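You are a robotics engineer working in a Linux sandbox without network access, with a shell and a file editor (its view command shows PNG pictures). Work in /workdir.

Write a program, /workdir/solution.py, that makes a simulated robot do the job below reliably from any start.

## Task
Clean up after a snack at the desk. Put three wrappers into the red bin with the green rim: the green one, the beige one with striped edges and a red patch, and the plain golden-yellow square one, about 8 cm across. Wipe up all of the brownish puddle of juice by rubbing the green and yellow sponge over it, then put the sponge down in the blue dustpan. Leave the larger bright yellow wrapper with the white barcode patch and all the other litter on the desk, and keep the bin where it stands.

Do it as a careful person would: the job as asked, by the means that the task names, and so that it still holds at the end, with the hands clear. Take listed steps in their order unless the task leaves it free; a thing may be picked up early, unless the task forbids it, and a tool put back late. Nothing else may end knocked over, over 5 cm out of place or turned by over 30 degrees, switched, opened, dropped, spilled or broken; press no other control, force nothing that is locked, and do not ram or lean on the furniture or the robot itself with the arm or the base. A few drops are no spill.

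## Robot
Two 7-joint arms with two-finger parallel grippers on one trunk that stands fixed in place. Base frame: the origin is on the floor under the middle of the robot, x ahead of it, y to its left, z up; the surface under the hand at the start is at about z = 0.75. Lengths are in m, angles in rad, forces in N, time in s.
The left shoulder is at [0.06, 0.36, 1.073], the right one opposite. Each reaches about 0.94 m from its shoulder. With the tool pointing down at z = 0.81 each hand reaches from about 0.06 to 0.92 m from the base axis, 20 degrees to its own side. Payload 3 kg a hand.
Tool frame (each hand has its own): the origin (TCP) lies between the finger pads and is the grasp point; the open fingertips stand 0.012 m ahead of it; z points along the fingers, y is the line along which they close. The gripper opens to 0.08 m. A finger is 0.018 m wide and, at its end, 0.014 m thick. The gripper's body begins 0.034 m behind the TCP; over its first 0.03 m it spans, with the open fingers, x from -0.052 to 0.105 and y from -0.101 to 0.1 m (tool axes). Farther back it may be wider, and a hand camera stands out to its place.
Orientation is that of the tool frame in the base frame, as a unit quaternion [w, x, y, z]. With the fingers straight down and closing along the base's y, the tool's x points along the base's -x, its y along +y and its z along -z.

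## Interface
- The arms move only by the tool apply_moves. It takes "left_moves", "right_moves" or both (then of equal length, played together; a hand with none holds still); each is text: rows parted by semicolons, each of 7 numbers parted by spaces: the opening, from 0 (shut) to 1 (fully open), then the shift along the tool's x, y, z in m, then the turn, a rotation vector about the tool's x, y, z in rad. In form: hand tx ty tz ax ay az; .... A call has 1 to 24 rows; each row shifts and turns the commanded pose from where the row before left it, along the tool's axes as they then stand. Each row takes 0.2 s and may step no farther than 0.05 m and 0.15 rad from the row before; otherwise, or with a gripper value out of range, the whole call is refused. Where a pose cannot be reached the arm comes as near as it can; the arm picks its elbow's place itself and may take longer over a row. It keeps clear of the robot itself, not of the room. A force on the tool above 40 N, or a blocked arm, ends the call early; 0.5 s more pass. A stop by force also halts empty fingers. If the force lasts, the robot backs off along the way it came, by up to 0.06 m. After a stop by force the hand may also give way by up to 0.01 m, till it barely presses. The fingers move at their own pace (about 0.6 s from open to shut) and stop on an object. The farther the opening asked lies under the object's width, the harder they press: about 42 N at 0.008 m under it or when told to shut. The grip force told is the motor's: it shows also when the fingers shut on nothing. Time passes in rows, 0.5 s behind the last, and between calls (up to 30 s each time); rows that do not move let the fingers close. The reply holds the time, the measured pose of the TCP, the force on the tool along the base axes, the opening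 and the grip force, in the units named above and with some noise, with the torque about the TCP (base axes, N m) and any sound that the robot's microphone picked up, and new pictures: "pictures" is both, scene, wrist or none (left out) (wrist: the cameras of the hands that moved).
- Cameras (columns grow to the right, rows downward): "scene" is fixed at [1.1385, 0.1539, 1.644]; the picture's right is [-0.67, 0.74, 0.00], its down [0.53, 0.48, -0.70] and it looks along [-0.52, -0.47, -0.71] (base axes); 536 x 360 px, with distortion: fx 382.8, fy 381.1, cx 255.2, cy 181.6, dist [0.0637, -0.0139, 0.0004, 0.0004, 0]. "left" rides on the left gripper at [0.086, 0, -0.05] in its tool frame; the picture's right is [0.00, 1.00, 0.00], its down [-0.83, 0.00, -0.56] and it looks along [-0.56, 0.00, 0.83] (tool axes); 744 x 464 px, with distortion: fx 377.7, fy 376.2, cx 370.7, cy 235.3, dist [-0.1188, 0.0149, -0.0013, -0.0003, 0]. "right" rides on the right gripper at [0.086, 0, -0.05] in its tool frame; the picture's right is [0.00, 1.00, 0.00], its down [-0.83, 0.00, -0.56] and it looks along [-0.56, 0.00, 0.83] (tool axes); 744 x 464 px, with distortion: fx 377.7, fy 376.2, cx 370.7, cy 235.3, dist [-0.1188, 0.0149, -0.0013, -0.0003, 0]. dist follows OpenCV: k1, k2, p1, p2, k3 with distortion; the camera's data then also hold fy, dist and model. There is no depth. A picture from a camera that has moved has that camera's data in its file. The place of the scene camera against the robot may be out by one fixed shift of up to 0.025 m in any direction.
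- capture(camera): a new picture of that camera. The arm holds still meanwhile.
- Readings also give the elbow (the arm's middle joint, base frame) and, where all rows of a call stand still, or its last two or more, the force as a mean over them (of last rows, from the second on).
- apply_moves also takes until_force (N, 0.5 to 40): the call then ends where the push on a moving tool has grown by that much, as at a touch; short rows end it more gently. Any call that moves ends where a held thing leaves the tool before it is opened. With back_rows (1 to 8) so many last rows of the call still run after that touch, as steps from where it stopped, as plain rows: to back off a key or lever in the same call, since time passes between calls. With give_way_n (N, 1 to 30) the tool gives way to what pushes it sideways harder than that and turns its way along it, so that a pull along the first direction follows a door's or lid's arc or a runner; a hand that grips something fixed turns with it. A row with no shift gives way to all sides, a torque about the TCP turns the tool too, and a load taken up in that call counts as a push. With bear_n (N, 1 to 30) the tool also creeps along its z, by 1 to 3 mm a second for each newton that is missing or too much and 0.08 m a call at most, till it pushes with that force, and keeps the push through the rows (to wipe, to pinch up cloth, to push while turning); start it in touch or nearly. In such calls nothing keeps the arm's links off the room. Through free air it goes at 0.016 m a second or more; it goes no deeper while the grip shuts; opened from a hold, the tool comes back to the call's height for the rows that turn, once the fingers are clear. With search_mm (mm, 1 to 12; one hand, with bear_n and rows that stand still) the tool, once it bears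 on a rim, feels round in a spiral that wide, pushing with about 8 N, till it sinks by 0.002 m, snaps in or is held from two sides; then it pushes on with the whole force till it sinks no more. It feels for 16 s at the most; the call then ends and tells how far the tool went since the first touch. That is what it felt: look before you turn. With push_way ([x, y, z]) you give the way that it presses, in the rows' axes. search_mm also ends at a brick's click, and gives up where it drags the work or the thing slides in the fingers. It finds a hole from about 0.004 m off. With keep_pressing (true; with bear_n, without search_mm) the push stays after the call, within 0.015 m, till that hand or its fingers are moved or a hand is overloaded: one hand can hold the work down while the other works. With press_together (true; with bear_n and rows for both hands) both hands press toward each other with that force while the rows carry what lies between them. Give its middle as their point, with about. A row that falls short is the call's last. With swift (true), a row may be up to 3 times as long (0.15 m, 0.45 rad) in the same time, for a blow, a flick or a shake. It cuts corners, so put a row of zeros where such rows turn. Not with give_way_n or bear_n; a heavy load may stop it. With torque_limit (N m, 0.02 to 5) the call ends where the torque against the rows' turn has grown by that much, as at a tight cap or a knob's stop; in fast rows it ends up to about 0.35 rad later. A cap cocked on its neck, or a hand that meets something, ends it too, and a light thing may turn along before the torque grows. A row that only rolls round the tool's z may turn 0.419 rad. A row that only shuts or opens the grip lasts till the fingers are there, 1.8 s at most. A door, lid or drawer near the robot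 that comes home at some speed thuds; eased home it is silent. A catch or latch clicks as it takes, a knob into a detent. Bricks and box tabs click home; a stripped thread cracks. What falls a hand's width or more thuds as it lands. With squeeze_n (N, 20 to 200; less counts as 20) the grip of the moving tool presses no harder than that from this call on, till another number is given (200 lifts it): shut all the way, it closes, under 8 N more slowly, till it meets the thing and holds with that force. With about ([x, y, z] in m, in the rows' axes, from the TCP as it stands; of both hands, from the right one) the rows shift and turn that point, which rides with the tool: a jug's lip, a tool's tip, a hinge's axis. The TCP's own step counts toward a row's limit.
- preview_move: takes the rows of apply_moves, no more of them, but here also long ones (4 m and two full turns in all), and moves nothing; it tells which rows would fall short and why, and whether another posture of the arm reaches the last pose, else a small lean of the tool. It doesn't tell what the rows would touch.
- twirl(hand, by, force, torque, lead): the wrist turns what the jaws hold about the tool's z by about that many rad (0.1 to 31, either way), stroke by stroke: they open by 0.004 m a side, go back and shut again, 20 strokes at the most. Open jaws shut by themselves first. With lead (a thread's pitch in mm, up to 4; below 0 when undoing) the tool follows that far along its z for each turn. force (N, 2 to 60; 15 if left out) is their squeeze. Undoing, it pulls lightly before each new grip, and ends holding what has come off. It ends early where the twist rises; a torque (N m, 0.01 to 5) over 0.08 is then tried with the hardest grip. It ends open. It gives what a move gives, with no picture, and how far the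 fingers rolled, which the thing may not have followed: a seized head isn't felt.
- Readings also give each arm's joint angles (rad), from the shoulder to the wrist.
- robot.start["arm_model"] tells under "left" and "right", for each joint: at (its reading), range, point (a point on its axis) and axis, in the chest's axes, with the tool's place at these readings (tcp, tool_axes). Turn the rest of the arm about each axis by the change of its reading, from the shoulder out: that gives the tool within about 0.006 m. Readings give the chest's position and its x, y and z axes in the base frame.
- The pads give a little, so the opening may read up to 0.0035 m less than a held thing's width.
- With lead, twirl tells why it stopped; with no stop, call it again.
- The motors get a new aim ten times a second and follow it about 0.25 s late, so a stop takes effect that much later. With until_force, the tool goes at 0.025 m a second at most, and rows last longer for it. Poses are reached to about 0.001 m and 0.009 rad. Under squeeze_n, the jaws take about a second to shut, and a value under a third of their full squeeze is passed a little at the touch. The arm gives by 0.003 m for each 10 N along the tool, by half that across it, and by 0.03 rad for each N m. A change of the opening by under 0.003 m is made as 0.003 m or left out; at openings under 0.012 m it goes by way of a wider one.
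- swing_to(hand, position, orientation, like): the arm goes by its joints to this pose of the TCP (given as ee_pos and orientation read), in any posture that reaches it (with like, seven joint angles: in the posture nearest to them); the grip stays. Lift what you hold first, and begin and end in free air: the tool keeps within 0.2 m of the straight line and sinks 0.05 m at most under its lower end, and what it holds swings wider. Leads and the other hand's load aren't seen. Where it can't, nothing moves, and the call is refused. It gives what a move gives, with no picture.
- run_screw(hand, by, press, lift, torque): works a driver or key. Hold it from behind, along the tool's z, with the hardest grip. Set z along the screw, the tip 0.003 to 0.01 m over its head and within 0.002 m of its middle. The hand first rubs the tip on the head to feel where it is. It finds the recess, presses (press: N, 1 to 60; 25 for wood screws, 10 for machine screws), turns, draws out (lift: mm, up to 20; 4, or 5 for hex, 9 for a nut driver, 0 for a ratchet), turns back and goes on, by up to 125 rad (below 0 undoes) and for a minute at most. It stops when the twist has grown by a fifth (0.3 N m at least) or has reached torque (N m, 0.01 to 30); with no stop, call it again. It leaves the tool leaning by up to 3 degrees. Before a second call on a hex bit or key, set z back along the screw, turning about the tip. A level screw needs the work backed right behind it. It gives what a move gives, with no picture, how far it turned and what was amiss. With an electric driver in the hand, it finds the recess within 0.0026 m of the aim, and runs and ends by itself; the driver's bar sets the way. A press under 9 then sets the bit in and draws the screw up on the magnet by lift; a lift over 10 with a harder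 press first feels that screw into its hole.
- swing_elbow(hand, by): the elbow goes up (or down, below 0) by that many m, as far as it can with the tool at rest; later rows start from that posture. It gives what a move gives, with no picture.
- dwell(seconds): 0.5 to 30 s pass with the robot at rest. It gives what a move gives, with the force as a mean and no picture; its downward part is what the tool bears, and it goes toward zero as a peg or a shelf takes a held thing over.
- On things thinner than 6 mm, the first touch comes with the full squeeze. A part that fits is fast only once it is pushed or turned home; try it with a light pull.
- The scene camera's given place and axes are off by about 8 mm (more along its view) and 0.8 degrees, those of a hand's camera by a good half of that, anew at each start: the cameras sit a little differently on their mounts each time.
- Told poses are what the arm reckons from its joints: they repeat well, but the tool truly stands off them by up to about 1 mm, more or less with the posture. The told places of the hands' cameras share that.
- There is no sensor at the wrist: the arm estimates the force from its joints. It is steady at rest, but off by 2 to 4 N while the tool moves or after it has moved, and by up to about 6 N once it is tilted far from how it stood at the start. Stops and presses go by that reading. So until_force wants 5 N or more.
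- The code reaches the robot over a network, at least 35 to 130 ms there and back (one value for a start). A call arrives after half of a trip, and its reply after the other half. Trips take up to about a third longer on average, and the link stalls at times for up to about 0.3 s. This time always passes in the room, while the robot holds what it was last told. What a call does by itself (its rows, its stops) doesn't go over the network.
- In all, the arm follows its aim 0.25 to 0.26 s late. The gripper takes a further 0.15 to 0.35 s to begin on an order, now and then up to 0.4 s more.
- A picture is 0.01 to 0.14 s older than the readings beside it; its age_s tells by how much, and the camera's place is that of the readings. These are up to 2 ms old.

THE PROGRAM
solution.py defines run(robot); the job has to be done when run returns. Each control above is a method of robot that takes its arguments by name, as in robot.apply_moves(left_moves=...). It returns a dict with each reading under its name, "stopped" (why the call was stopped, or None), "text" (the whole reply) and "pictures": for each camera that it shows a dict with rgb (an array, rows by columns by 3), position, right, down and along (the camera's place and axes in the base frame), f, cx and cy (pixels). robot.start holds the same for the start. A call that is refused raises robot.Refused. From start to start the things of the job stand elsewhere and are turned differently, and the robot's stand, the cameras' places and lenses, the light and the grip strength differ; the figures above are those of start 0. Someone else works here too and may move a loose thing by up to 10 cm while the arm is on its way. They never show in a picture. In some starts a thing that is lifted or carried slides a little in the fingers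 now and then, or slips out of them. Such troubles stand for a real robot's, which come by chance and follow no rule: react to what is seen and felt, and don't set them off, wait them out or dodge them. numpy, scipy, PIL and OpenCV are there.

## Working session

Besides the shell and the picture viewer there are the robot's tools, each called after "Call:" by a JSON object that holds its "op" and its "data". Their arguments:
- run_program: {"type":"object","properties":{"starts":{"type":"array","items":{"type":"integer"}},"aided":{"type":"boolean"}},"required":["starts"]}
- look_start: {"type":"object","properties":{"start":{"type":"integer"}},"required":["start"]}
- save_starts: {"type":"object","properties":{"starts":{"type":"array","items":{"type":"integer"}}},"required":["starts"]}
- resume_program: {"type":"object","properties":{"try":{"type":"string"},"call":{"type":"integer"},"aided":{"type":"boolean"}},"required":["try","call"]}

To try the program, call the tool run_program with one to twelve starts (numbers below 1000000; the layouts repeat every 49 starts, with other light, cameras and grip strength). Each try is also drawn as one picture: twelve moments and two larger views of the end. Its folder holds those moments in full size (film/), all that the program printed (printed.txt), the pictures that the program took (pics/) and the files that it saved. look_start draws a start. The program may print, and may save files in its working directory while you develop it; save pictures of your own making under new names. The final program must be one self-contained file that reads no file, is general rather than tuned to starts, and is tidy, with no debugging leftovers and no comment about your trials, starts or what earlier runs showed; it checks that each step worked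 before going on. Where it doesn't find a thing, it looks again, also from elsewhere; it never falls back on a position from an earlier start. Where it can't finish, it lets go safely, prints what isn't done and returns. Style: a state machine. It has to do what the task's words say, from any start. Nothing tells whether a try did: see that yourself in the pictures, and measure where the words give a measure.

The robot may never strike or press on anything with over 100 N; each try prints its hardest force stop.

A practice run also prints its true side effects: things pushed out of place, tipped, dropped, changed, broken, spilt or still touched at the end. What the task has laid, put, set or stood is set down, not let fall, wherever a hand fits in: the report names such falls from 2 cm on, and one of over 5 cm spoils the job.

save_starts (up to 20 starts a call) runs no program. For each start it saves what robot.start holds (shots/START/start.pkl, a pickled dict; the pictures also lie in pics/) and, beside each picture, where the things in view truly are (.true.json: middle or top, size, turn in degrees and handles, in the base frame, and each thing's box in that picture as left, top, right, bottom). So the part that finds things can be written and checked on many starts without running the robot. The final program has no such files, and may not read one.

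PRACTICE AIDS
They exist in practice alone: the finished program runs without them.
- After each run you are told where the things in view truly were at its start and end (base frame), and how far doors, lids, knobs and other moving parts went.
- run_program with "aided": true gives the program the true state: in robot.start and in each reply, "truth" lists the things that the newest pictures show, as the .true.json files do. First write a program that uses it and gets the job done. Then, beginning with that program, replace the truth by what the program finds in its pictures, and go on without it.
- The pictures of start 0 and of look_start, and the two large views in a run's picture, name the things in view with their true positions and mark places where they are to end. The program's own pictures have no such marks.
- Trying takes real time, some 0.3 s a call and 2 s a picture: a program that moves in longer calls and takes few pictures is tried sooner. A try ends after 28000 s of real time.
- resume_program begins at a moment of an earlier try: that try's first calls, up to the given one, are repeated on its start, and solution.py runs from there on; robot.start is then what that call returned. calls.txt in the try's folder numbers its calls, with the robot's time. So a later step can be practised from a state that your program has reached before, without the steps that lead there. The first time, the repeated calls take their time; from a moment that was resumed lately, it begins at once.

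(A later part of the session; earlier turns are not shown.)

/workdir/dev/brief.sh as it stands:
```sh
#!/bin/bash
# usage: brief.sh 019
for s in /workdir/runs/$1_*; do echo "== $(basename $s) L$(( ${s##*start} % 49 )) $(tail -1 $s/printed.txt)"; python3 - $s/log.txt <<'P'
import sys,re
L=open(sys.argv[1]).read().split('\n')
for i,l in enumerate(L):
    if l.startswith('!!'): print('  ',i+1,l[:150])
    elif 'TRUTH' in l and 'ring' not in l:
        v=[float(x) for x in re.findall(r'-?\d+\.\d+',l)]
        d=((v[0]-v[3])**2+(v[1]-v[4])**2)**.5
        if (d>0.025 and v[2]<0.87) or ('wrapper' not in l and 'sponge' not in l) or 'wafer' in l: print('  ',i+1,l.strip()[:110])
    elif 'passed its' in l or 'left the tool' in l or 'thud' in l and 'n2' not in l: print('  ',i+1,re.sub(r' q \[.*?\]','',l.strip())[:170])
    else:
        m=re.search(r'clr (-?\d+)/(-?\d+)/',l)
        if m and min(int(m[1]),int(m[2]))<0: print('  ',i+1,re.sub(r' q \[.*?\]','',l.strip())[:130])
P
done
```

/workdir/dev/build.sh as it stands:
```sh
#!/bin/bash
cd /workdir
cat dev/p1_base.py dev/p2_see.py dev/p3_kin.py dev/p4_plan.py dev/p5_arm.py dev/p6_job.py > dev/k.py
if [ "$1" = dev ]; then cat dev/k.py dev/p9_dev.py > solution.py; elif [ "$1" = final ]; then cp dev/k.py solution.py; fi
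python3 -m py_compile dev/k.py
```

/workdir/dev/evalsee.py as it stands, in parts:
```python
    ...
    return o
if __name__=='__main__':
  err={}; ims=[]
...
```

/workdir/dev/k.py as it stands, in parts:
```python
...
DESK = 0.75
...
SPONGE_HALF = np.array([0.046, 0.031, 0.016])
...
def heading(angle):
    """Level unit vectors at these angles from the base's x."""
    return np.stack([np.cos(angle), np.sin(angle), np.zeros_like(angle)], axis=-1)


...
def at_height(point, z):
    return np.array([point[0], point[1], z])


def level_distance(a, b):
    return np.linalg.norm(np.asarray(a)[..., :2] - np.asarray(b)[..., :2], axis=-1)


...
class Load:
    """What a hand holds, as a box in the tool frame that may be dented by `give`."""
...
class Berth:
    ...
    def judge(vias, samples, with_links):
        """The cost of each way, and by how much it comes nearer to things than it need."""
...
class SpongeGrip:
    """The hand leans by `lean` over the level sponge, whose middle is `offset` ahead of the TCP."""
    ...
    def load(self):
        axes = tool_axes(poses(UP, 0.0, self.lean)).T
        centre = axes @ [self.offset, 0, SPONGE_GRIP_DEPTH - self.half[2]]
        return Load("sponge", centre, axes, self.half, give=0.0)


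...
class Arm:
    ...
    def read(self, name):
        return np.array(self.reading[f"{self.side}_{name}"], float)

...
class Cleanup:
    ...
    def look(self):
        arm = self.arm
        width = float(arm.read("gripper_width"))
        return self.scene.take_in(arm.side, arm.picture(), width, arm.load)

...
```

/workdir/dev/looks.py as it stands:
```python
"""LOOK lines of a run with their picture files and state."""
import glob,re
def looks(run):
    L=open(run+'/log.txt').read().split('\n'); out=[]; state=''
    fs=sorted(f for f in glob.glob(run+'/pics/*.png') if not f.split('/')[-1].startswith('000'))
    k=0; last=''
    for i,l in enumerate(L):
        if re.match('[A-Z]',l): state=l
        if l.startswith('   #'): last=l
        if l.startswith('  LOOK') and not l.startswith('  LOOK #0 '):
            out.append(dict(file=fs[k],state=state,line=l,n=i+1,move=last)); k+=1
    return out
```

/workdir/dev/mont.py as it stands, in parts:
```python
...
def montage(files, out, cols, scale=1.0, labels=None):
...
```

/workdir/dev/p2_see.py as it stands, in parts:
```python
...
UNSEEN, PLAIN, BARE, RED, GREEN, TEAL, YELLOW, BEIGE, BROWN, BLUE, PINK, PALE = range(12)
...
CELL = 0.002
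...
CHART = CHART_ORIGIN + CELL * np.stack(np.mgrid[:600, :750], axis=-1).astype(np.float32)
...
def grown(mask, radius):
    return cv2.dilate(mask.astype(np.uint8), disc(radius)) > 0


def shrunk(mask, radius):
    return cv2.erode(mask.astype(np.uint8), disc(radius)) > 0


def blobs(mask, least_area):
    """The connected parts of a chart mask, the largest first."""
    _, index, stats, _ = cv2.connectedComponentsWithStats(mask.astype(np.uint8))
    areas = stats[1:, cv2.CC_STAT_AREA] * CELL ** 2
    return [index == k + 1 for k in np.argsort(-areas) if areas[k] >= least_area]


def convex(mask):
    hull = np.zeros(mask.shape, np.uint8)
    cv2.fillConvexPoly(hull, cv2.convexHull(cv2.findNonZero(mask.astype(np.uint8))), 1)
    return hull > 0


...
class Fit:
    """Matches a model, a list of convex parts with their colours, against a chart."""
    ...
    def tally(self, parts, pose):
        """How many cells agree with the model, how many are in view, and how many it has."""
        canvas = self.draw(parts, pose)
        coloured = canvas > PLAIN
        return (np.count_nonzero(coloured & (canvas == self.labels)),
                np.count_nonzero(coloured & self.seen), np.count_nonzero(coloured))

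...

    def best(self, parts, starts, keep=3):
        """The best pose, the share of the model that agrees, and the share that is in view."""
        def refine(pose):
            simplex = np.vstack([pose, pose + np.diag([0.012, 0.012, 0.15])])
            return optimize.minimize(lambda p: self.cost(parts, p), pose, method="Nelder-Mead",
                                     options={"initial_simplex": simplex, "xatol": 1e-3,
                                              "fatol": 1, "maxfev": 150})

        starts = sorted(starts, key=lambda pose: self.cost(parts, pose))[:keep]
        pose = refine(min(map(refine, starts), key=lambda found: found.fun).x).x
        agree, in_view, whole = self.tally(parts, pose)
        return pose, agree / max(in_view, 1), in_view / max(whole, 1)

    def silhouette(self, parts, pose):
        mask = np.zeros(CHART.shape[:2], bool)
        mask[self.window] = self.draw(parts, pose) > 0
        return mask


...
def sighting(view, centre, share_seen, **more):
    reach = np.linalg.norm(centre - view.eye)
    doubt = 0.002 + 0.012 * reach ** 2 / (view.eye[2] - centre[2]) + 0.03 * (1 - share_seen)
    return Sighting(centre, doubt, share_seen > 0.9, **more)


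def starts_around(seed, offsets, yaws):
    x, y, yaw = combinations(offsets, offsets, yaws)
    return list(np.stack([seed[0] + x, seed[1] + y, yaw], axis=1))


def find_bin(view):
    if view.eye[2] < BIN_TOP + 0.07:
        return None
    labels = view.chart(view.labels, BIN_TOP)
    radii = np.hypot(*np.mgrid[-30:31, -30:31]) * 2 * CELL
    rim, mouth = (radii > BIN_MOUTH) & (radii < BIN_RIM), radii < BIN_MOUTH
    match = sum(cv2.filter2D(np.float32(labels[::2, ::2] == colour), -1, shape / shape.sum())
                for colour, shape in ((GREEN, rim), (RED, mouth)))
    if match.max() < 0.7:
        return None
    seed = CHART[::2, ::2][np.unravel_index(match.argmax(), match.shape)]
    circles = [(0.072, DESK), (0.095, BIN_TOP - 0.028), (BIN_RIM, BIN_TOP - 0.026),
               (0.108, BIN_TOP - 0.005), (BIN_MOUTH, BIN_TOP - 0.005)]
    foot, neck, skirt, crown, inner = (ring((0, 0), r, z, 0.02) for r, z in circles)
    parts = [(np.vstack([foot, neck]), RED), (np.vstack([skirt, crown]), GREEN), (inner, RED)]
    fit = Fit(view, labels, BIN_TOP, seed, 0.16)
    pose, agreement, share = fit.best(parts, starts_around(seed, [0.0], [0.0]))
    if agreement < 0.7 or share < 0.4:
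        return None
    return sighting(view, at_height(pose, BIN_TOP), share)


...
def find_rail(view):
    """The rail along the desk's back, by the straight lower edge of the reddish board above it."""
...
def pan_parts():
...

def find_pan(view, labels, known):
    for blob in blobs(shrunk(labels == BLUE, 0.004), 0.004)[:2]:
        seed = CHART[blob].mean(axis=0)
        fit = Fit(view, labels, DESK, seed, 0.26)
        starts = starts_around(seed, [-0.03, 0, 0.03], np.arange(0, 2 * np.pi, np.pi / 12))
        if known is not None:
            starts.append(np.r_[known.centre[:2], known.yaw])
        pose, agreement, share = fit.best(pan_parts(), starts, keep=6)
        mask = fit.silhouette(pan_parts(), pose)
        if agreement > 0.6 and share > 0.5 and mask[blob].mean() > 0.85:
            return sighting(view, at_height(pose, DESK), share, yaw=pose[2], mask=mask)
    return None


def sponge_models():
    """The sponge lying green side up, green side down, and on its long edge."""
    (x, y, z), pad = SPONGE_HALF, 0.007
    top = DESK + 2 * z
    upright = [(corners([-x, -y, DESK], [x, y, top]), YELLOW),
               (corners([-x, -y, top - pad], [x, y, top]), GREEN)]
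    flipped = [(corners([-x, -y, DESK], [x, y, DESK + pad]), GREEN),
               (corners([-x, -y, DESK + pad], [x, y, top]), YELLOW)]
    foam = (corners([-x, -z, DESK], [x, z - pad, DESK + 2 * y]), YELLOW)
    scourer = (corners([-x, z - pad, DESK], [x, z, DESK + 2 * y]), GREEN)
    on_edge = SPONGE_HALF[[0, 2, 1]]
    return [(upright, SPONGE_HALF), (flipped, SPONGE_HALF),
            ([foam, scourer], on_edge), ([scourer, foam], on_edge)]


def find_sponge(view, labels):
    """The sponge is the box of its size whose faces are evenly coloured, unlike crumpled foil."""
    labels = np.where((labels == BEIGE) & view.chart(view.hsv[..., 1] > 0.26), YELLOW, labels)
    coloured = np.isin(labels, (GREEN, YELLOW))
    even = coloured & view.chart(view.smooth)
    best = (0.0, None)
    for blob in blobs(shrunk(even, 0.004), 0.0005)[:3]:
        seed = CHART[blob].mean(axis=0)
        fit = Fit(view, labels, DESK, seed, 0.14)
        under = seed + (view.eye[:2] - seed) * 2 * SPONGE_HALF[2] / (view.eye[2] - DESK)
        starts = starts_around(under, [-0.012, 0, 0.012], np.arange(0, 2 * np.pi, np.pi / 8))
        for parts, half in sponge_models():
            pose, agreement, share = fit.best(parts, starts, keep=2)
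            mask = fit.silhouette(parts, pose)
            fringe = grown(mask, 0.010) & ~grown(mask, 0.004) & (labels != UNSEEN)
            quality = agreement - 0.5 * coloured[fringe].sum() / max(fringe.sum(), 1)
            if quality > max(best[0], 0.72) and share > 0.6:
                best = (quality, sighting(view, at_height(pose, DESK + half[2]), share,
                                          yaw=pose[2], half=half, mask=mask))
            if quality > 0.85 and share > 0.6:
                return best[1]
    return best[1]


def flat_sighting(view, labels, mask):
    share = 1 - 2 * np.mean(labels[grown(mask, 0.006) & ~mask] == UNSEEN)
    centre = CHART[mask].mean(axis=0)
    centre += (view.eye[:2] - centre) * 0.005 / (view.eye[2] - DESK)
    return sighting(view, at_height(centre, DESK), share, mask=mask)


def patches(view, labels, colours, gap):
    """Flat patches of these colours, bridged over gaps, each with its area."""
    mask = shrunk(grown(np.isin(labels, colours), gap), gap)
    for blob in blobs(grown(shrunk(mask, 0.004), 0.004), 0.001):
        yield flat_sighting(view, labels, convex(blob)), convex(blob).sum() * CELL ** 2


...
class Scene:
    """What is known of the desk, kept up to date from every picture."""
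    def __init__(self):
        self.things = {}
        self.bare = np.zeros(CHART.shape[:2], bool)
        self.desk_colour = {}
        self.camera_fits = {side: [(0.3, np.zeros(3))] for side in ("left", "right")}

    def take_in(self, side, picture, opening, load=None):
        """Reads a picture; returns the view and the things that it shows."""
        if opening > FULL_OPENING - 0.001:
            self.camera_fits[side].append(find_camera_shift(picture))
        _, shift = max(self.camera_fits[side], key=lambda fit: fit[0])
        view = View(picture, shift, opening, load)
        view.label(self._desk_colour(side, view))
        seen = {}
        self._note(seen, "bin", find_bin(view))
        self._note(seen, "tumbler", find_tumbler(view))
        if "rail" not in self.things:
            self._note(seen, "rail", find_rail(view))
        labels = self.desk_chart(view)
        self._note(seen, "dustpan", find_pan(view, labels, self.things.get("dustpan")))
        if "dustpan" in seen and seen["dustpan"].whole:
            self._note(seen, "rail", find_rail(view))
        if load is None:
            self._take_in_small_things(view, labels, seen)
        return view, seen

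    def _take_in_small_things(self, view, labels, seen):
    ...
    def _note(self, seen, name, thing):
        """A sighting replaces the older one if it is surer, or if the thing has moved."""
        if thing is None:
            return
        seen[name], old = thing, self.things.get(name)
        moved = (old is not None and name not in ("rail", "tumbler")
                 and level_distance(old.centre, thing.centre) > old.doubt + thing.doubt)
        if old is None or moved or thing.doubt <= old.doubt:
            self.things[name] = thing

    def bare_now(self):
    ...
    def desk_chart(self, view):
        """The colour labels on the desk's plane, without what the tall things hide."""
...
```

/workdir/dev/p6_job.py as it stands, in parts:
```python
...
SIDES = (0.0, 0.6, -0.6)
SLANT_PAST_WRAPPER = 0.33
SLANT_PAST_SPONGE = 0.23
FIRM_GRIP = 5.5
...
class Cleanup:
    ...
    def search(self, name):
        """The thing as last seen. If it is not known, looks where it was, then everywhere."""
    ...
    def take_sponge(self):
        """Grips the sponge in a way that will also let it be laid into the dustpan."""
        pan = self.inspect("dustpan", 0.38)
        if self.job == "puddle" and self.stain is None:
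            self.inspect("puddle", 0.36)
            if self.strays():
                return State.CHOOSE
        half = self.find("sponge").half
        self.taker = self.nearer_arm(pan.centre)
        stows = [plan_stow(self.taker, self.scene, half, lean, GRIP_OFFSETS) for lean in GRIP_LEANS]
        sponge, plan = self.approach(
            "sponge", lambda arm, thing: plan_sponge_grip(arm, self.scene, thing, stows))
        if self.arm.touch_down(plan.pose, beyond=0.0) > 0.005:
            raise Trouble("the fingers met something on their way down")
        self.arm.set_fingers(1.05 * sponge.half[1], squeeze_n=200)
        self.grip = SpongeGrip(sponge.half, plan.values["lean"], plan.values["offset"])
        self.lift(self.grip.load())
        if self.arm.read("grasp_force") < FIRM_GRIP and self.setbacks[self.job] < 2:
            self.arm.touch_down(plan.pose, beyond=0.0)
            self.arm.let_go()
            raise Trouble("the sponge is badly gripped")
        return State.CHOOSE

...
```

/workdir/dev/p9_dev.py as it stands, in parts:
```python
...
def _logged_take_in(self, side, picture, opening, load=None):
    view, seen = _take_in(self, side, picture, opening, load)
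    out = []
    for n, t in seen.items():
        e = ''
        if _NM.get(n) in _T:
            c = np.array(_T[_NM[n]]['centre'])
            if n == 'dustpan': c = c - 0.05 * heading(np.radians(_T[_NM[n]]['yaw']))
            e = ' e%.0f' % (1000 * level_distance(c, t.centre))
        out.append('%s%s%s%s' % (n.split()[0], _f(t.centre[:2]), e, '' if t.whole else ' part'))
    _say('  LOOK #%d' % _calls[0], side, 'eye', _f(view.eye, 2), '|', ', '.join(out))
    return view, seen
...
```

View /workdir/view/a.png

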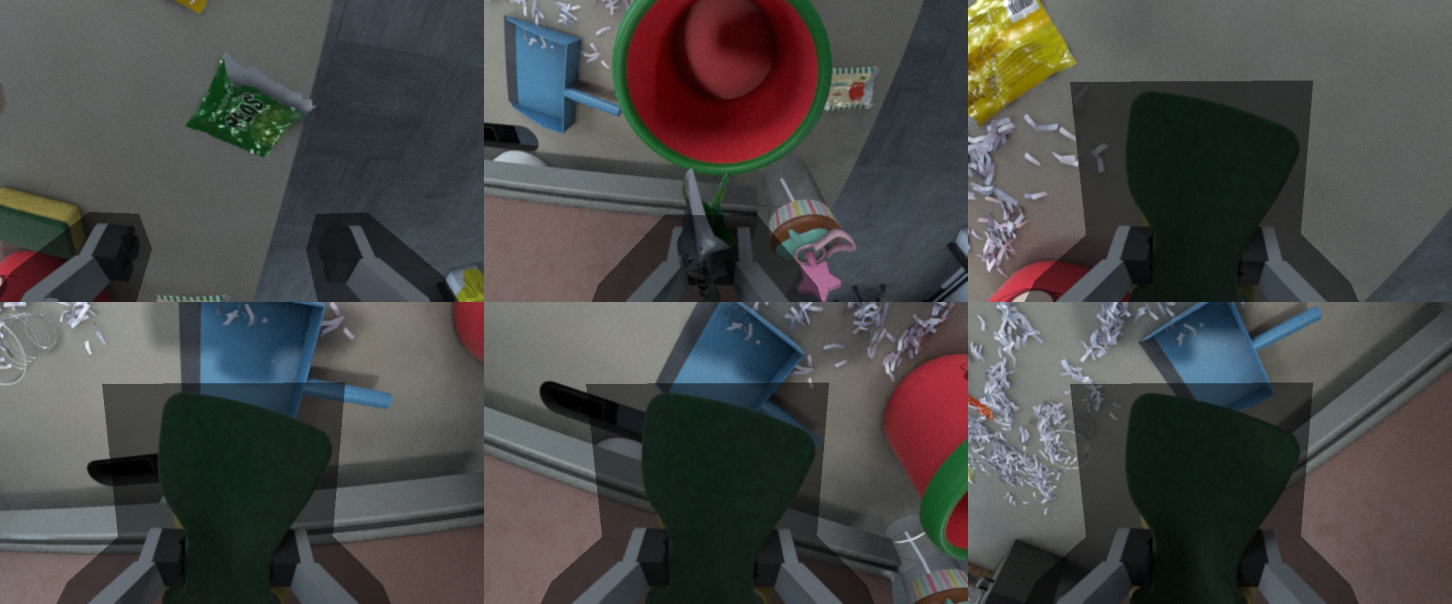

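```bash
cd /workdir; cat > dev/ed.py <<'E'
def sub(p,*pairs):
    p='/workdir/dev/'+p; s=open(p).read()
    for a,b in pairs:
        assert s.count(a)==1,(p,a,s.count(a))
        s=s.replace(a,b)
    open(p,'w').write(s)
E
python3 - <<'E'
import sys; sys.path.insert(0,'dev')
from ed import sub
s=open('dev/p2_see.py').read()
a=s.index('def find_pan('); b=s.index('def sponge_models')
sub('p2_see.py',(s[a:b],'''def find_pan(view, labels, known):
    """A view of under half of the dustpan can only bear out the place where it is known to be."""
    parts = pan_parts()
    before = [] if known is None else [np.r_[known.centre[:2], known.yaw]]
    for blob in blobs(shrunk(labels == BLUE, 0.004), 0.003)[:2]:
        seed = CHART[blob].mean(axis=0)
        fit = Fit(view, labels, DESK, seed, 0.26)
        starts = starts_around(seed, [-0.03, 0, 0.03], np.arange(0, 2 * np.pi, np.pi / 12))
        for pose, least_share in zip([fit.best(parts, starts + before, keep=6)] + before,
                                     (0.55, 0.2)):
            (agreement, share), mask = fit.judge(parts, pose), fit.silhouette(parts, pose)
            if agreement > 0.7 and share > least_share and mask[blob].mean() > 0.85:
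                return sighting(view, at_height(pose, DESK), share, yaw=pose[2], mask=mask)
    return None


'''),
('''    def best(self, parts, starts, keep=3):
        """The best pose, the share of the model that agrees, and the share that is in view."""
''','''    def judge(self, parts, pose):
        """The share of the model's visible part that agrees, and the share that is in view."""
        agree, in_view, whole = self.tally(parts, pose)
        return agree / max(in_view, 1), in_view / max(whole, 1)

    def best(self, parts, starts, keep=3):
        """The best pose, as x, y and yaw, that is reached from the most promising starts."""
'''),
('''        pose = refine(min(map(refine, starts), key=lambda found: found.fun).x).x
        agree, in_view, whole = self.tally(parts, pose)
        return pose, agree / max(in_view, 1), in_view / max(whole, 1)
''','''        return refine(min(map(refine, starts), key=lambda found: found.fun).x).x
'''),
('''    pose, agreement, share = fit.best(parts, starts_around(seed, [0.0], [0.0]))
''','''    pose = fit.best(parts, [np.r_[seed, 0.0]])
    agreement, share = fit.judge(parts, pose)
'''),
('''            pose, agreement, share = fit.best(parts, starts, keep=2)
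            mask = fit.silhouette(parts, pose)
''','''            pose = fit.best(parts, starts, keep=2)
            (agreement, share), mask = fit.judge(parts, pose), fit.silhouette(parts, pose)
'''),
('''    """Flat patches of these colours, bridged over gaps, each with its area."""
    mask = shrunk(grown(np.isin(labels, colours), gap), gap)
    for blob in blobs(grown(shrunk(mask, 0.004), 0.004), 0.001):
        yield flat_sighting(view, labels, convex(blob)), convex(blob).sum() * CELL ** 2
''','''    """Flat patches of these colours on the desk, bridged over gaps, each with its area."""
    mask = shrunk(grown(np.isin(labels, colours), gap), gap)
    for blob in map(convex, blobs(grown(shrunk(mask, 0.004), 0.004), 0.001)):
        if np.count_nonzero(labels[grown(blob, 0.03) & ~blob] == BARE) * CELL ** 2 > 0.0005:
            yield flat_sighting(view, labels, blob), blob.sum() * CELL ** 2
'''),
('''        if "rail" not in self.things:
            self._note(seen, "rail", find_rail(view))
        labels = self.desk_chart(view)
''','''        if load is None:
            self._note_rail(find_rail(view))
        labels = self.desk_chart(view)
'''),
('''        if "dustpan" in seen and seen["dustpan"].whole:
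            self._note(seen, "rail", find_rail(view))
''',''),
('''        self.desk_colour = {}
''','''        self.desk_colour, self.rails = {}, []
'''),
('''        moved = (old is not None and name not in ("rail", "tumbler")
                 and level_distance(old.centre, thing.centre) > old.doubt + thing.doubt)
        if old is None or moved or thing.doubt <= old.doubt:
            self.things[name] = thing
''','''        if (old is None or thing.doubt <= old.doubt
                or old.doubt + thing.doubt < level_distance(old.centre, thing.centre) < 0.2):
            self.things[name] = thing

    def _note_rail(self, rail):
        """The rail cannot move, so the median of its sightings counts."""
        if rail is not None:
            self.rails.append(rail)
            self.rails.sort(key=lambda seen: seen.centre @ heading(seen.yaw))
            self.things["rail"] = self.rails[(len(self.rails) - 1) // 2]
'''),
)
sub('p6_job.py',("SLANT_PAST_SPONGE = 0.23","SLANT_PAST_SPONGE = 0.21"))
sub('p9_dev.py',("    out = []\n","    out = ['rail%.3f' % self.things['rail'].centre[0]] if 'rail' in self.things else []\n"))
E
dev/build.sh dev; cat > dev/replay.py <<'E'
"""Replays the looks of runs through the current perception; prints differences from the log."""
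import sys,glob,json,re; sys.path.insert(0,'dev')
from evalsee import *
from looks import looks
W=Load('x',np.array([0,0,0.028]),np.eye(3),np.array([0.05,0.04,0.022]),0.012)
def replay(r,most=99):
    sc=Scene(); text=open(r+'/log.txt').read().split('\n')
    for side in ('right','left'): sc.take_in(side,load(r+'/pics/000_%s.png'%side),0.08)
    for l in looks(r)[:most]:
        side='right' if 'right' in l['file'] else 'left'
        w=float(re.search(r' w(-?[\d.]+)',l['move'])[1]); ld=None
        if w<0.01: ld=W
        elif w<0.06:
            g=[t for t in text[:l['n']] if 'plan_sponge_grip' in t][-1]; g=eval(re.search(r'\{.*\}',g)[0]); ld=SpongeGrip(SPONGE_HALF,g['lean'],g['offset']).load()
        v,seen=sc.take_in(side,load(l['file']),w,ld)
        yield l,sc,v,seen
if __name__=='__main__':
  for r in sorted(sum((glob.glob('runs/'+a+'*') for a in sys.argv[1:]),[])):
    o=r[5:]; rails=set()
    for l,sc,v,seen in replay(r,30):
        old={m[0]:(float(m[1]),float(m[2])) for m in re.findall(r'([a-z]+)\[(-?[\d.]+) (-?[\d.]+)\]',l['line'].split('|')[1]) if m[0]!='rail'}
        new={n.split()[0]:t.centre for n,t in seen.items()}; n=re.search(r'#\d+',l['line'])[0]
        d=['-'+k for k in old if k not in new]+['+'+k for k in new if k not in old]+['%s%.0f'%(k,1000*level_distance(old[k],new[k])) for k in new if k in old and level_distance(old[k],new[k])>0.02]
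        if d: o+=' '+n+','.join(d)
        if 'rail' in sc.things: rails.add(round(sc.things['rail'].centre[0],2))
    print(o,'rail',sorted(float(x) for x in rails),flush=True)
E
python3 dev/replay.py 020 017 019_start147 019_start1497
```

```text
017_start1000 #5+puddle #16+dustpan #79-large #87-dustpan rail [0.95]
017_start1001 #5beige20 #16-beige #36+sponge #89+sponge #103+dustpan,+golden #105-large,+golden #107-large,+golden #111-large,+golden #117+puddle #138-large #147-dustpan rail [1.0]
017_start1008 #32+dustpan #65-large #73-dustpan rail [0.95]
017_start986 #4+dustpan #18dustpan79 #53-large rail [1.15]
017_start988 #32+dustpan #65-large #73-dustpan rail [0.89]
017_start989 #33+dustpan #67-large #78-dustpan rail [0.99]
019_start1471 #5+dustpan #8beige22 #15+bin #17+bin #19+bin,+tumbler,+dustpan #26dustpan35 #37+bin,+tumbler,+dustpan #39+bin,+tumbler,+dustpan #41+bin #60+bin #62+bin,+tumbler #64+bin #83+bin,+dustpan #85+bin #87+bin,+tumbler,+dustpan #95dustpan37 #97-sponge #106+bin,+tumbler,+dustpan #108+bin,+tumbler,+dustpan #110+bin #121+sponge rail [0.89, 0.9]
019_start1476 #5+dustpan #7+dustpan #17+dustpan #37+dustpan #54+tumbler,+dustpan #60dustpan89 #68+tumbler,dustpan34 #81-large rail [1.15]
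019_start1477 #15+bin,+tumbler #17+bin #19+bin,+tumbler,+dustpan #38+bin,+tumbler,+dustpan #40+bin,+tumbler #42+bin #51+dustpan #61+bin #63+bin,+tumbler #65+bin #83+bin #85+bin,+dustpan #87+bin,+tumbler,+dustpan #98+green #105+bin,+tumbler,+dustpan #107+bin,+tumbler #109+bin #118+dustpan rail [0.91]
019_start1479 #14+bin,+tumbler #16+bin #18+bin,+tumbler,+dustpan #37+bin,+tumbler,+dustpan #39+bin,+tumbler #41+bin #49+dustpan #60+bin #62+bin,+tumbler #64+bin #82+bin #84+bin #86+bin,+tumbler,+dustpan #105+bin,+tumbler,+dustpan #107+bin,+tumbler #109+bin #117+dustpan rail [1.0, 1.01]
019_start1497 #7+dustpan #18+bin,+tumbler #20+bin #22+bin,+dustpan #42+bin,+dustpan #44+bin,+tumbler,+dustpan #46+bin #65+bin #67+bin,+tumbler #69+bin,+tumbler #89+bin,+tumbler #91+bin #93+bin,+dustpan #105+green #112+bin,+dustpan #114+bin,+tumbler,+dustpan #116+bin rail [0.9]
020_start1479 #7-large #39+dustpan #80+dustpan #82+dustpan #91-dustpan rail [1.0, 1.01]
020_start1512 #20+dustpan #30-bin #84-dustpan rail [0.95]
```

```bash
cd /workdir; cat > /tmp/c9.py <<'E'
import sys; sys.path.insert(0,'dev')
from replay import *
ims=[];lab=[]
for r,ns in (('017_start1001',(105,117)),('020_start1512',(30,)),('017_start986',(18,)),('019_start1476',(60,)),('019_start1471',(97,))):
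    for l,sc,v,seen in replay('runs/'+r,40):
        n=int(re.search(r'#(\d+)',l['line'])[1])
        if n in ns:
            im=cv2.imread(l['file']); im[~v.free]//=2; ims.append(im); lab.append('%s #%d'%(r,n))
            print(r,n,l['line'][30:],{k:(t.centre[:2].round(3),round(t.doubt,3)) for k,t in seen.items()})
        if n>=max(ns): break
montage(ims,'view/a.png',3,0.65,lab)
E
python3 /tmp/c9.py
```

```text
017_start1001 105 .18 1.07] | bin[0.832 -0.366] e5 part, large[0.868 -0.164] e417, beige[0.629 -0.074] e14 part {'bin': (array([ 0.827, -0.358]), np.float64(0.011)), 'golden wrapper': (array([ 0.862, -0.168]), np.float64(0.007)), 'beige wrapper': (array([ 0.629, -0.081]), np.float64(0.026))}
017_start1001 117 .52 1.19] | large[0.521 -0.388] e5 {'large wrapper': (array([ 0.515, -0.391]), np.float64(0.008)), 'puddle': (array([ 0.447, -0.238]), np.float64(0.028))}
020_start1512 30 29 1.17] | bin[0.756 -0.280] e4 part, dustpan[0.892 -0.510] e9 part {'dustpan': (array([ 0.892, -0.51 ]), np.float64(0.017))}
017_start986 18  1.22] | bin[0.931 0.048] e2, dustpan[0.957 -0.286] e68 part, sponge[0.723 0.123] e2, beige[0.926 0.255] e11, puddle[0.602 0.068] {'bin': (array([0.929, 0.051]), np.float64(0.006)), 'dustpan': (array([ 0.954, -0.207]), np.float64(0.019)), 'sponge': (array([0.725, 0.124]), np.float64(0.008)), 'beige wrapper': (array([0.925, 0.255]), np.float64(0.008)), 'puddle': (array([0.604, 0.069]), np.float64(0.009))}
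019_start1476 60  1.19] | bin[0.939 0.048] e9, dustpan[0.965 -0.295] e78 part, sponge[0.726 0.125] e2, puddle[0.605 0.068] {'bin': (array([0.934, 0.052]), np.float64(0.006)), 'dustpan': (array([ 0.959, -0.207]), np.float64(0.024)), 'sponge': (array([0.729, 0.125]), np.float64(0.007)), 'puddle': (array([0.611, 0.069]), np.float64(0.008))}
019_start1471 97 02 1.11] | sponge[0.501 -0.193] e9 part, green[0.537 -0.029] e7, large[0.413 -0.372] e22, golden[0.271 -0.082] e2, beige[0.425 -0.016] e7, puddle[0.347 -0.222] {'green wrapper': (array([ 0.543, -0.033]), np.float64(0.007)), 'large wrapper': (array([ 0.416, -0.383]), np.float64(0.012)), 'golden wrapper': (array([ 0.272, -0.085]), np.float64(0.007)), 'beige wrapper': (array([ 0.428, -0.019]), np.float64(0.006)), 'puddle': (array([ 0.349, -0.23 ]), np.float64(0.008))}
```

View /workdir/view/a.png

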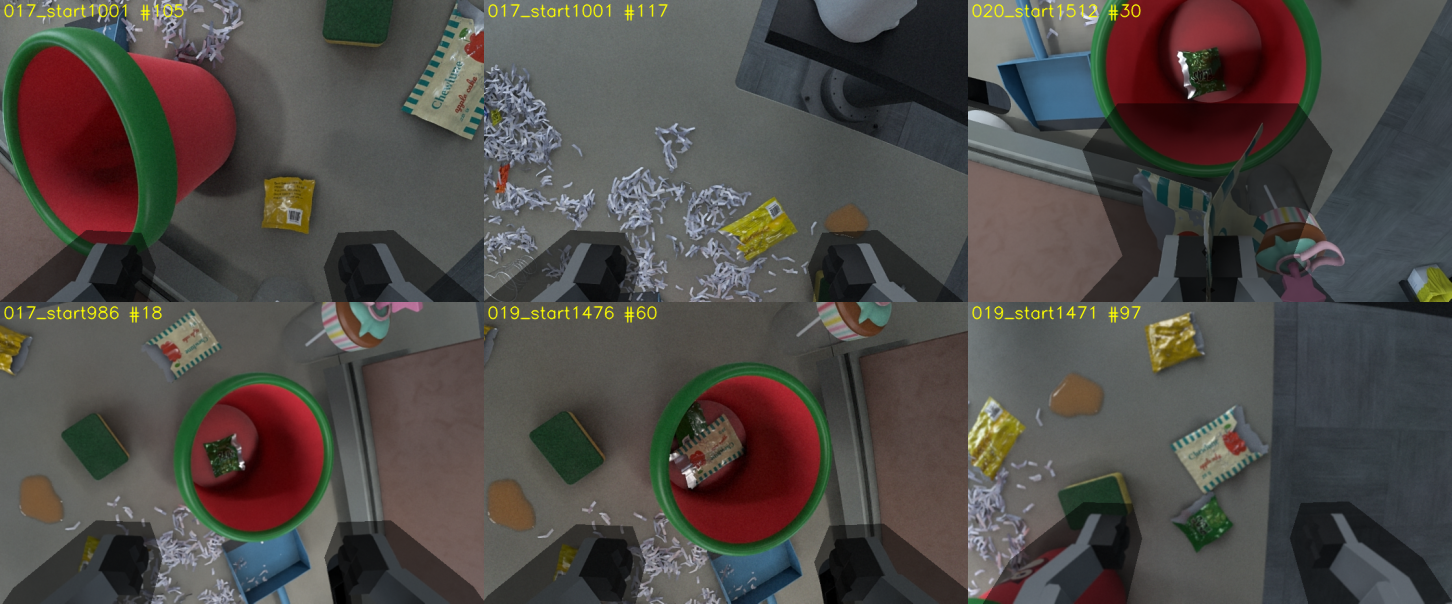

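```bash
cd /workdir; python3 - <<'E'
import sys; sys.path.insert(0,'dev')
from ed import sub
sub('p2_see.py',("if match.max() < 0.7:","if match.max() < 0.55:"),("if agreement < 0.7 or share < 0.4:","if agreement < 0.7 or share < 0.35:"),
("if agreement > 0.7 and share > least_share","if agreement > 0.65 and share > least_share"))
sub('p6_job.py',("SLANT_PAST_WRAPPER = 0.33","SLANT_PAST_WRAPPER = 0.29"))
E
dev/build.sh dev; python3 dev/replay.py 020
```

```text
020_start1479 #7-large #39+dustpan #80+dustpan #82+dustpan rail [1.0, 1.01]
020_start1512 #20+dustpan #47+bin rail [0.95]
```

Call:
{"op": "run_program", "data": {"starts": [1962,1963,1965,1967,1968,1970,1972,1973,1975,1976,1977,1978]}}

```text
start 1962: the program ran to its end; ended at 193 s after 87 calls; force stops 0; side effects: none; picture: runs/021_start1962/film.png
truly, at the start (base frame, m): toffee wrapper middle [0.353, -0.099, 0.757], turned 33.0 degrees; red bin middle [0.771, -0.277, 0.849], turned -1.0 degrees; pea snack wrapper middle [0.664, -0.076, 0.755], turned 14.0 degrees; cake wrapper middle [0.807, -0.039, 0.754], turned 106.0 degrees; sponge middle [0.555, -0.212, 0.766]; desk dustpan middle [0.827, -0.583, 0.778], turned 155.0 degrees; green bin ring middle [0.771, -0.277, 0.938], turned -1.0 degrees
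truly, at the end (base frame, m): red bin middle [0.771, -0.277, 0.849], turned -1.0 degrees; pea snack wrapper middle [0.745, -0.275, 0.759]; cake wrapper middle [0.776, -0.28, 0.762]; sponge middle [0.868, -0.602, 0.769], turned -9.0 degrees; desk dustpan middle [0.827, -0.583, 0.778], turned 155.0 degrees
t=193 calls=87 cpu=25

start 1963: the program ran to its end; ended at 187 s after 84 calls; force stops 0; side effects: none; picture: runs/021_start1963/film.png
truly, at the start (base frame, m): toffee wrapper middle [0.366, -0.093, 0.757], turned 50.0 degrees; red bin middle [0.736, -0.268, 0.849], turned 90.0 degrees; pea snack wrapper middle [0.532, -0.044, 0.755], turned -79.0 degrees; cake wrapper middle [0.738, -0.004, 0.754], turned 72.0 degrees; sponge middle [0.561, -0.172, 0.766]; desk dustpan middle [0.87, -0.561, 0.778], turned -77.0 degrees; green bin ring middle [0.736, -0.268, 0.938], turned 90.0 degrees
truly, at the end (base frame, m): red bin middle [0.736, -0.268, 0.849], turned 91.0 degrees; pea snack wrapper middle [0.732, -0.268, 0.759]; cake wrapper middle [0.746, -0.26, 0.765]; sponge middle [0.848, -0.515, 0.769], turned -119.0 degrees; desk dustpan middle [0.87, -0.561, 0.778], turned -77.0 degrees
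t=187 calls=84 cpu=23

start 1965: the program ran to its end; ended at 193 s after 87 calls; force stops 0; side effects: none; picture: runs/021_start1965/film.png
truly, at the start (base frame, m): toffee wrapper middle [0.264, -0.1, 0.757], turned -36.0 degrees; red bin middle [0.652, -0.219, 0.849], turned 0.0 degrees; pea snack wrapper middle [0.55, -0.026, 0.755], turned -138.0 degrees; cake wrapper middle [0.713, 0.003, 0.754], turned -16.0 degrees; sponge middle [0.426, -0.097, 0.766]; desk dustpan middle [0.686, -0.544, 0.778], turned 97.0 degrees; green bin ring middle [0.652, -0.219, 0.938], turned 0.0 degrees
truly, at the end (base frame, m): toffee wrapper middle [0.64, -0.254, 0.77]; red bin middle [0.652, -0.219, 0.849], turned 0.0 degrees; pea snack wrapper middle [0.669, -0.218, 0.758]; cake wrapper middle [0.652, -0.21, 0.765]; sponge middle [0.694, -0.596, 0.769], turned -23.0 degrees; desk dustpan middle [0.686, -0.544, 0.778], turned 97.0 degrees; green bin ring middle [0.652, -0.219, 0.938], turned 0.0 degrees
t=193 calls=87 cpu=24

start 1967: the program ran to its end; ended at 184 s after 82 calls; force stops 0; side effects: none; picture: runs/021_start1967/film.png
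truly, at the start (base frame, m): toffee wrapper middle [0.442, -0.029, 0.757], turned -27.0 degrees; red bin middle [0.697, -0.287, 0.849], turned 95.0 degrees; pea snack wrapper middle [0.562, -0.062, 0.755], turned -154.0 degrees; cake wrapper middle [0.768, 0.012, 0.754], turned 41.0 degrees; sponge middle [0.469, -0.199, 0.766]; desk dustpan middle [0.73, -0.617, 0.778], turned -149.0 degrees; pink star cap middle [0.928, -0.084, 0.994], turned -90.0 degrees; green bin ring middle [0.697, -0.287, 0.938], turned 95.0 degrees; cupcake lid middle [0.927, -0.084, 0.87], turned -90.0 degrees
truly, at the end (base frame, m): toffee wrapper middle [0.698, -0.282, 0.777]; red bin middle [0.697, -0.287, 0.849], turned 95.0 degrees; pea snack wrapper middle [0.702, -0.287, 0.758]; cake wrapper middle [0.694, -0.292, 0.763]; sponge middle [0.768, -0.591, 0.769], turned 25.0 degrees; desk dustpan middle [0.73, -0.617, 0.778], turned -149.0 degrees; green bin ring middle [0.697, -0.287, 0.938], turned 95.0 degrees
t=184 calls=82 cpu=23

start 1968: the program ran to its end; ended at 186 s after 85 calls; force stops 0; side effects: none; picture: runs/021_start1968/film.png
truly, at the start (base frame, m): toffee wrapper middle [0.265, -0.085, 0.757], turned 43.0 degrees; red bin middle [0.68, -0.25, 0.849], turned -90.0 degrees; pea snack wrapper middle [0.472, -0.042, 0.755], turned -116.0 degrees; cake wrapper middle [0.662, -0.021, 0.754], turned -168.0 degrees; sponge middle [0.459, -0.233, 0.766]; desk dustpan middle [0.707, -0.634, 0.778], turned -13.0 degrees; green bin ring middle [0.68, -0.25, 0.938], turned -90.0 degrees
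truly, at the end (base frame, m): toffee wrapper middle [0.668, -0.232, 0.772]; red bin middle [0.68, -0.25, 0.849], turned -90.0 degrees; pea snack wrapper middle [0.712, -0.258, 0.758]; cake wrapper middle [0.673, -0.253, 0.761]; sponge middle [0.656, -0.621, 0.769], turned -15.0 degrees; desk dustpan middle [0.707, -0.634, 0.778], turned -13.0 degrees; green bin ring middle [0.68, -0.25, 0.938], turned -90.0 degrees
t=186 calls=85 cpu=24

start 1970: the program ran to its end; ended at 184 s after 84 calls; force stops 0; side effects: none; picture: runs/021_start1970/film.png
truly, at the start (base frame, m): toffee wrapper middle [0.354, -0.012, 0.757], turned 14.0 degrees; red bin middle [0.785, -0.282, 0.849], turned -84.0 degrees; pea snack wrapper middle [0.551, 0.018, 0.755], turned -66.0 degrees; cake wrapper middle [0.775, -0.038, 0.754], turned 15.0 degrees; sponge middle [0.536, -0.126, 0.766]; desk dustpan middle [0.804, -0.555, 0.778], turned -156.0 degrees; green bin ring middle [0.785, -0.282, 0.938], turned -84.0 degrees
truly, at the end (base frame, m): toffee wrapper middle [0.803, -0.278, 0.782]; red bin middle [0.785, -0.282, 0.849], turned -83.0 degrees; pea snack wrapper middle [0.818, -0.259, 0.759]; cake wrapper middle [0.777, -0.295, 0.768]; sponge middle [0.847, -0.535, 0.769], turned -157.0 degrees; desk dustpan middle [0.804, -0.555, 0.778], turned -156.0 degrees
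t=184 calls=84 cpu=24

start 1972: the program ran to its end; ended at 182 s after 82 calls; force stops 0; side effects: none; picture: runs/021_start1972/film.png
truly, at the start (base frame, m): toffee wrapper middle [0.468, -0.013, 0.757], turned 42.0 degrees; red bin middle [0.714, -0.245, 0.849], turned -166.0 degrees; pea snack wrapper middle [0.598, 0.02, 0.755], turned -157.0 degrees; cake wrapper middle [0.808, 0.004, 0.754], turned -159.0 degrees; sponge middle [0.509, -0.142, 0.766]; desk dustpan middle [0.81, -0.576, 0.778], turned -95.0 degrees; green bin ring middle [0.714, -0.245, 0.938], turned -166.0 degrees
truly, at the end (base frame, m): toffee wrapper middle [0.703, -0.242, 0.782]; red bin middle [0.714, -0.245, 0.849], turned -166.0 degrees; pea snack wrapper middle [0.742, -0.245, 0.758]; cake wrapper middle [0.72, -0.239, 0.766]; sponge middle [0.813, -0.522, 0.769], turned 174.0 degrees; desk dustpan middle [0.81, -0.576, 0.778], turned -95.0 degrees
t=182 calls=82 cpu=23

start 1973: the program ran to its end; ended at 186 s after 84 calls; force stops 0; side effects: none; picture: runs/021_start1973/film.png
truly, at the start (base frame, m): toffee wrapper middle [0.4, -0.088, 0.757], turned -73.0 degrees; red bin middle [0.78, -0.25, 0.849], turned -90.0 degrees; pea snack wrapper middle [0.584, 0.001, 0.755], turned -126.0 degrees; cake wrapper middle [0.835, -0.05, 0.754], turned -88.0 degrees; sponge middle [0.573, -0.162, 0.766]; desk dustpan middle [0.824, -0.551, 0.778], turned 53.0 degrees
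truly, at the end (base frame, m): toffee wrapper middle [0.796, -0.261, 0.778]; red bin middle [0.78, -0.25, 0.849], turned -90.0 degrees; pea snack wrapper middle [0.76, -0.24, 0.758]; cake wrapper middle [0.771, -0.251, 0.763]; sponge middle [0.787, -0.588, 0.769], turned 0.0 degrees; desk dustpan middle [0.824, -0.551, 0.778], turned 53.0 degrees
t=186 calls=84 cpu=24

start 1975: the program ran to its end; ended at 185 s after 84 calls; force stops 0; side effects: none; picture: runs/021_start1975/film.png
truly, at the start (base frame, m): toffee wrapper middle [0.331, -0.02, 0.757], turned 50.0 degrees; red bin middle [0.706, -0.274, 0.849], turned 177.0 degrees; pea snack wrapper middle [0.549, -0.027, 0.755], turned 13.0 degrees; cake wrapper middle [0.801, 0.001, 0.754], turned 33.0 degrees; sponge middle [0.518, -0.229, 0.766]; desk dustpan middle [0.803, -0.57, 0.778], turned -30.0 degrees; green bin ring middle [0.706, -0.274, 0.938], turned 177.0 degrees; wafer wrapper middle [0.47, -0.393, 0.756], turned -39.0 degrees
truly, at the end (base frame, m): toffee wrapper middle [0.668, -0.295, 0.775]; red bin middle [0.706, -0.274, 0.849], turned 177.0 degrees; pea snack wrapper middle [0.711, -0.288, 0.758]; cake wrapper middle [0.701, -0.275, 0.763]; sponge middle [0.755, -0.547, 0.769], turned -12.0 degrees; desk dustpan middle [0.803, -0.57, 0.778], turned -30.0 degrees; green bin ring middle [0.706, -0.274, 0.938], turned 177.0 degrees
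t=185 calls=84 cpu=24

start 1976: the program ran to its end; ended at 189 s after 85 calls; force stops 0; side effects: none; picture: runs/021_start1976/film.png
truly, at the start (base frame, m): toffee wrapper middle [0.385, -0.086, 0.757], turned 11.0 degrees; red bin middle [0.78, -0.25, 0.849], turned -90.0 degrees; pea snack wrapper middle [0.739, 0.009, 0.755], turned -41.0 degrees; cake wrapper middle [0.866, -0.021, 0.754], turned 102.0 degrees; sponge middle [0.578, -0.171, 0.766]; desk dustpan middle [0.836, -0.535, 0.778], turned 76.0 degrees; green bin ring middle [0.78, -0.25, 0.938], turned -90.0 degrees
truly, at the end (base frame, m): toffee wrapper middle [0.772, -0.305, 0.769]; red bin middle [0.78, -0.25, 0.849], turned -90.0 degrees; pea snack wrapper middle [0.785, -0.234, 0.758]; cake wrapper middle [0.772, -0.245, 0.766]; sponge middle [0.812, -0.591, 0.769], turned -173.0 degrees; desk dustpan middle [0.836, -0.535, 0.778], turned 76.0 degrees
t=189 calls=85 cpu=24

start 1977: the program ran to its end; ended at 193 s after 87 calls; force stops 0; side effects: none; picture: runs/021_start1977/film.png
truly, at the start (base frame, m): toffee wrapper middle [0.354, -0.05, 0.757], turned -44.0 degrees; red bin middle [0.73, -0.3, 0.849], turned -90.0 degrees; pea snack wrapper middle [0.539, -0.084, 0.755], turned 6.0 degrees; cake wrapper middle [0.752, -0.06, 0.754], turned -75.0 degrees; sponge middle [0.545, -0.265, 0.766]; desk dustpan middle [0.758, -0.549, 0.778], turned -88.0 degrees
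truly, at the end (base frame, m): toffee wrapper middle [0.752, -0.324, 0.775]; red bin middle [0.73, -0.3, 0.849], turned -90.0 degrees; pea snack wrapper middle [0.758, -0.301, 0.759]; cake wrapper middle [0.728, -0.296, 0.762]; sponge middle [0.747, -0.496, 0.769], turned 77.0 degrees; desk dustpan middle [0.758, -0.549, 0.778], turned -88.0 degrees
t=192 calls=87 cpu=25

start 1978: the program ran to its end; ended at 190 s after 83 calls; force stops 1, the hardest at 40 N; side effects: none; picture: runs/021_start1978/film.png
truly, at the start (base frame, m): toffee wrapper middle [0.339, -0.018, 0.757], turned -158.0 degrees; red bin middle [0.78, -0.25, 0.849], turned -90.0 degrees; pea snack wrapper middle [0.501, -0.054, 0.755], turned 179.0 degrees; cake wrapper middle [0.724, 0.012, 0.754], turned -116.0 degrees; sponge middle [0.545, -0.152, 0.766]; desk dustpan middle [0.797, -0.544, 0.778], turned -164.0 degrees; wafer wrapper middle [0.52, -0.393, 0.756], turned -39.0 degrees; green bin ring middle [0.78, -0.25, 0.938], turned -90.0 degrees
truly, at the end (base frame, m): toffee wrapper middle [0.775, -0.275, 0.777]; red bin middle [0.78, -0.25, 0.849], turned -90.0 degrees; pea snack wrapper middle [0.79, -0.26, 0.758]; cake wrapper middle [0.791, -0.258, 0.767]; sponge middle [0.842, -0.526, 0.769], turned 12.0 degrees; desk dustpan middle [0.797, -0.544, 0.778], turned -164.0 degrees
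t=190 calls=83 cpu=24
```

```bash
cd /workdir; dev/brief.sh 021; cat > dev/ends.py <<'E'
"""Montage of each try's last bin look, puddle look and dustpan look."""
import sys,glob,re; sys.path.insert(0,'dev')
import cv2,numpy as np
from looks import looks; from mont import montage
ims=[];lab=[]
for r in sorted(glob.glob('runs/%s_*'%sys.argv[1])):
    L=looks(r)
    for st,crop in (('CHECK_BIN',np.s_[60:360,222:522]),('CHECK_PUDDLE',np.s_[0:300,222:522]),('CHECK_DUSTPAN',np.s_[85:385,222:522])):
        c=[l for l in L if l['state'].startswith(st)]
        ims.append(np.clip(cv2.imread(c[-1]['file'])[crop]*1.25,0,255).astype(np.uint8) if c else np.zeros((300,300,3),np.uint8)); lab.append(r.split('start')[1] if st=='CHECK_BIN' else '')
montage(ims,'view/a.png',9,0.62,lab)
E
python3 dev/ends.py 021; grep -h DEBUG runs/021*/log.txt | grep "(" | tr '\n' ' '
```

```text
== 021_start1962 L2 t=193 calls=87 cpu=25
   107 #64 t134.9 r n8 [0.554 -0.219 0.775 1.312 0.129 0.137] F [-1 -1 0] w0.0800 g0 clr -8/99/99 {'until_force': 5}
   108 #65 t138.1 r n2 [0.554 -0.219 0.776 1.314 0.135 0.137] F [-0 -0 1] w0.0344 g8 clr -0/99/99 {'squeeze_n': 200} stopped in row 2: the held thing left the tool
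== 021_start1963 L3 t=187 calls=84 cpu=23
   105 #62 t126.7 r n8 [0.559 -0.170 0.776 1.639 0.053 -0.228] F [0 1 -1] w0.0796 g0 clr -7/72/72 {'until_force': 5}
== 021_start1965 L5 t=193 calls=87 cpu=24
   107 #64 t135.7 r n7 [0.425 -0.098 0.776 -0.618 0.001 0.002] F [-0 0 0] w0.0799 g0 clr -6/99/98 {'until_force': 5}
   108 #65 t138.0 r n2 [0.426 -0.097 0.778 -0.618 0.003 0.001] F [-1 -1 0] w0.0346 g8 clr 0/99/99 {'squeeze_n': 200} stopped in row 2: the held thing left the tool
== 021_start1967 L7 t=184 calls=82 cpu=23
   102 #60 t130.5 r n7 [0.467 -0.199 0.776 0.291 -0.003 0.004] F [2 1 0] w0.0794 g0 clr -6/80/80 {'until_force': 5}
== 021_start1968 L8 t=186 calls=85 cpu=24
   106 #63 t133.9 r n8 [0.458 -0.233 0.776 1.884 0.087 -0.150] F [-1 0 -1] w0.0799 g0 clr -7/99/99 {'until_force': 5}
== 021_start1970 L10 t=184 calls=84 cpu=24
   105 #62 t127.1 r n7 [0.536 -0.126 0.777 0.084 0.156 0.015] F [-2 -0 -0] w0.0800 g0 clr -7/99/99 {'until_force': 5}
== 021_start1972 L12 t=182 calls=82 cpu=23
   102 #60 t125.7 r n7 [0.508 -0.143 0.775 0.649 0.048 -0.005] F [1 -0 2] w0.0799 g0 clr -6/74/75 {'until_force': 5}
== 021_start1973 L13 t=186 calls=84 cpu=24
   105 #62 t131.5 r n7 [0.571 -0.160 0.776 -0.913 0.004 0.003] F [-1 -1 1] w0.0796 g0 clr -6/64/64 {'until_force': 5}
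== 021_start1975 L15 t=185 calls=84 cpu=24
   105 #62 t130.6 r n7 [0.514 -0.231 0.776 0.632 0.175 0.123] F [-0 -2 1] w0.0794 g0 clr -6/62/62 {'until_force': 5}
== 021_start1976 L16 t=189 calls=85 cpu=24
   106 #63 t133.2 r n7 [0.575 -0.172 0.776 -0.856 0.000 -0.004] F [0 -1 0] w0.0796 g0 clr -6/52/52 {'until_force': 5}
== 021_start1977 L17 t=192 calls=87 cpu=25
   105 #62 t130.0 r n7 [0.539 -0.270 0.775 0.741 0.194 0.181] F [0 0 1] w0.0798 g0 clr -5/64/64 {'until_force': 5}
   106 #63 t132.2 r n2 [0.540 -0.270 0.778 0.744 0.197 0.180] F [-0 0 2] w0.0324 g9 clr -1/64/64 {'squeeze_n': 200} stopped in row 1: the held thing left the tool
== 021_start1978 L18 t=190 calls=83 cpu=24
   19 #9 t20.0 r n15 [0.498 -0.047 0.764 -0.543 -0.001 0.002] F [-1 -0 0] w0.0800 g0 clr 26/99/99 {'until_force': 5} stopped in row 9: passed its limit at 40 N
   104 #61 t132.7 r n8 [0.543 -0.152 0.776 1.565 -0.006 0.017] F [0 -0 0] w0.0796 g0 clr -6/99/99 {'until_force': 5}
  DEBUG (0, 12, 1059)   DEBUG (0, 19, 1011)   DEBUG (0, 22, 927)   DEBUG (0, 27, 1039)   DEBUG (0, 10, 1032)   DEBUG (0, 85, 1031)   DEBUG (0, 30, 1031)   DEBUG (0, 0, 952)   DEBUG (0, 0, 1026)   DEBUG (0, 0, 991)   DEBUG (0, 16, 1031)   DEBUG (0, 37, 1029) 
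```

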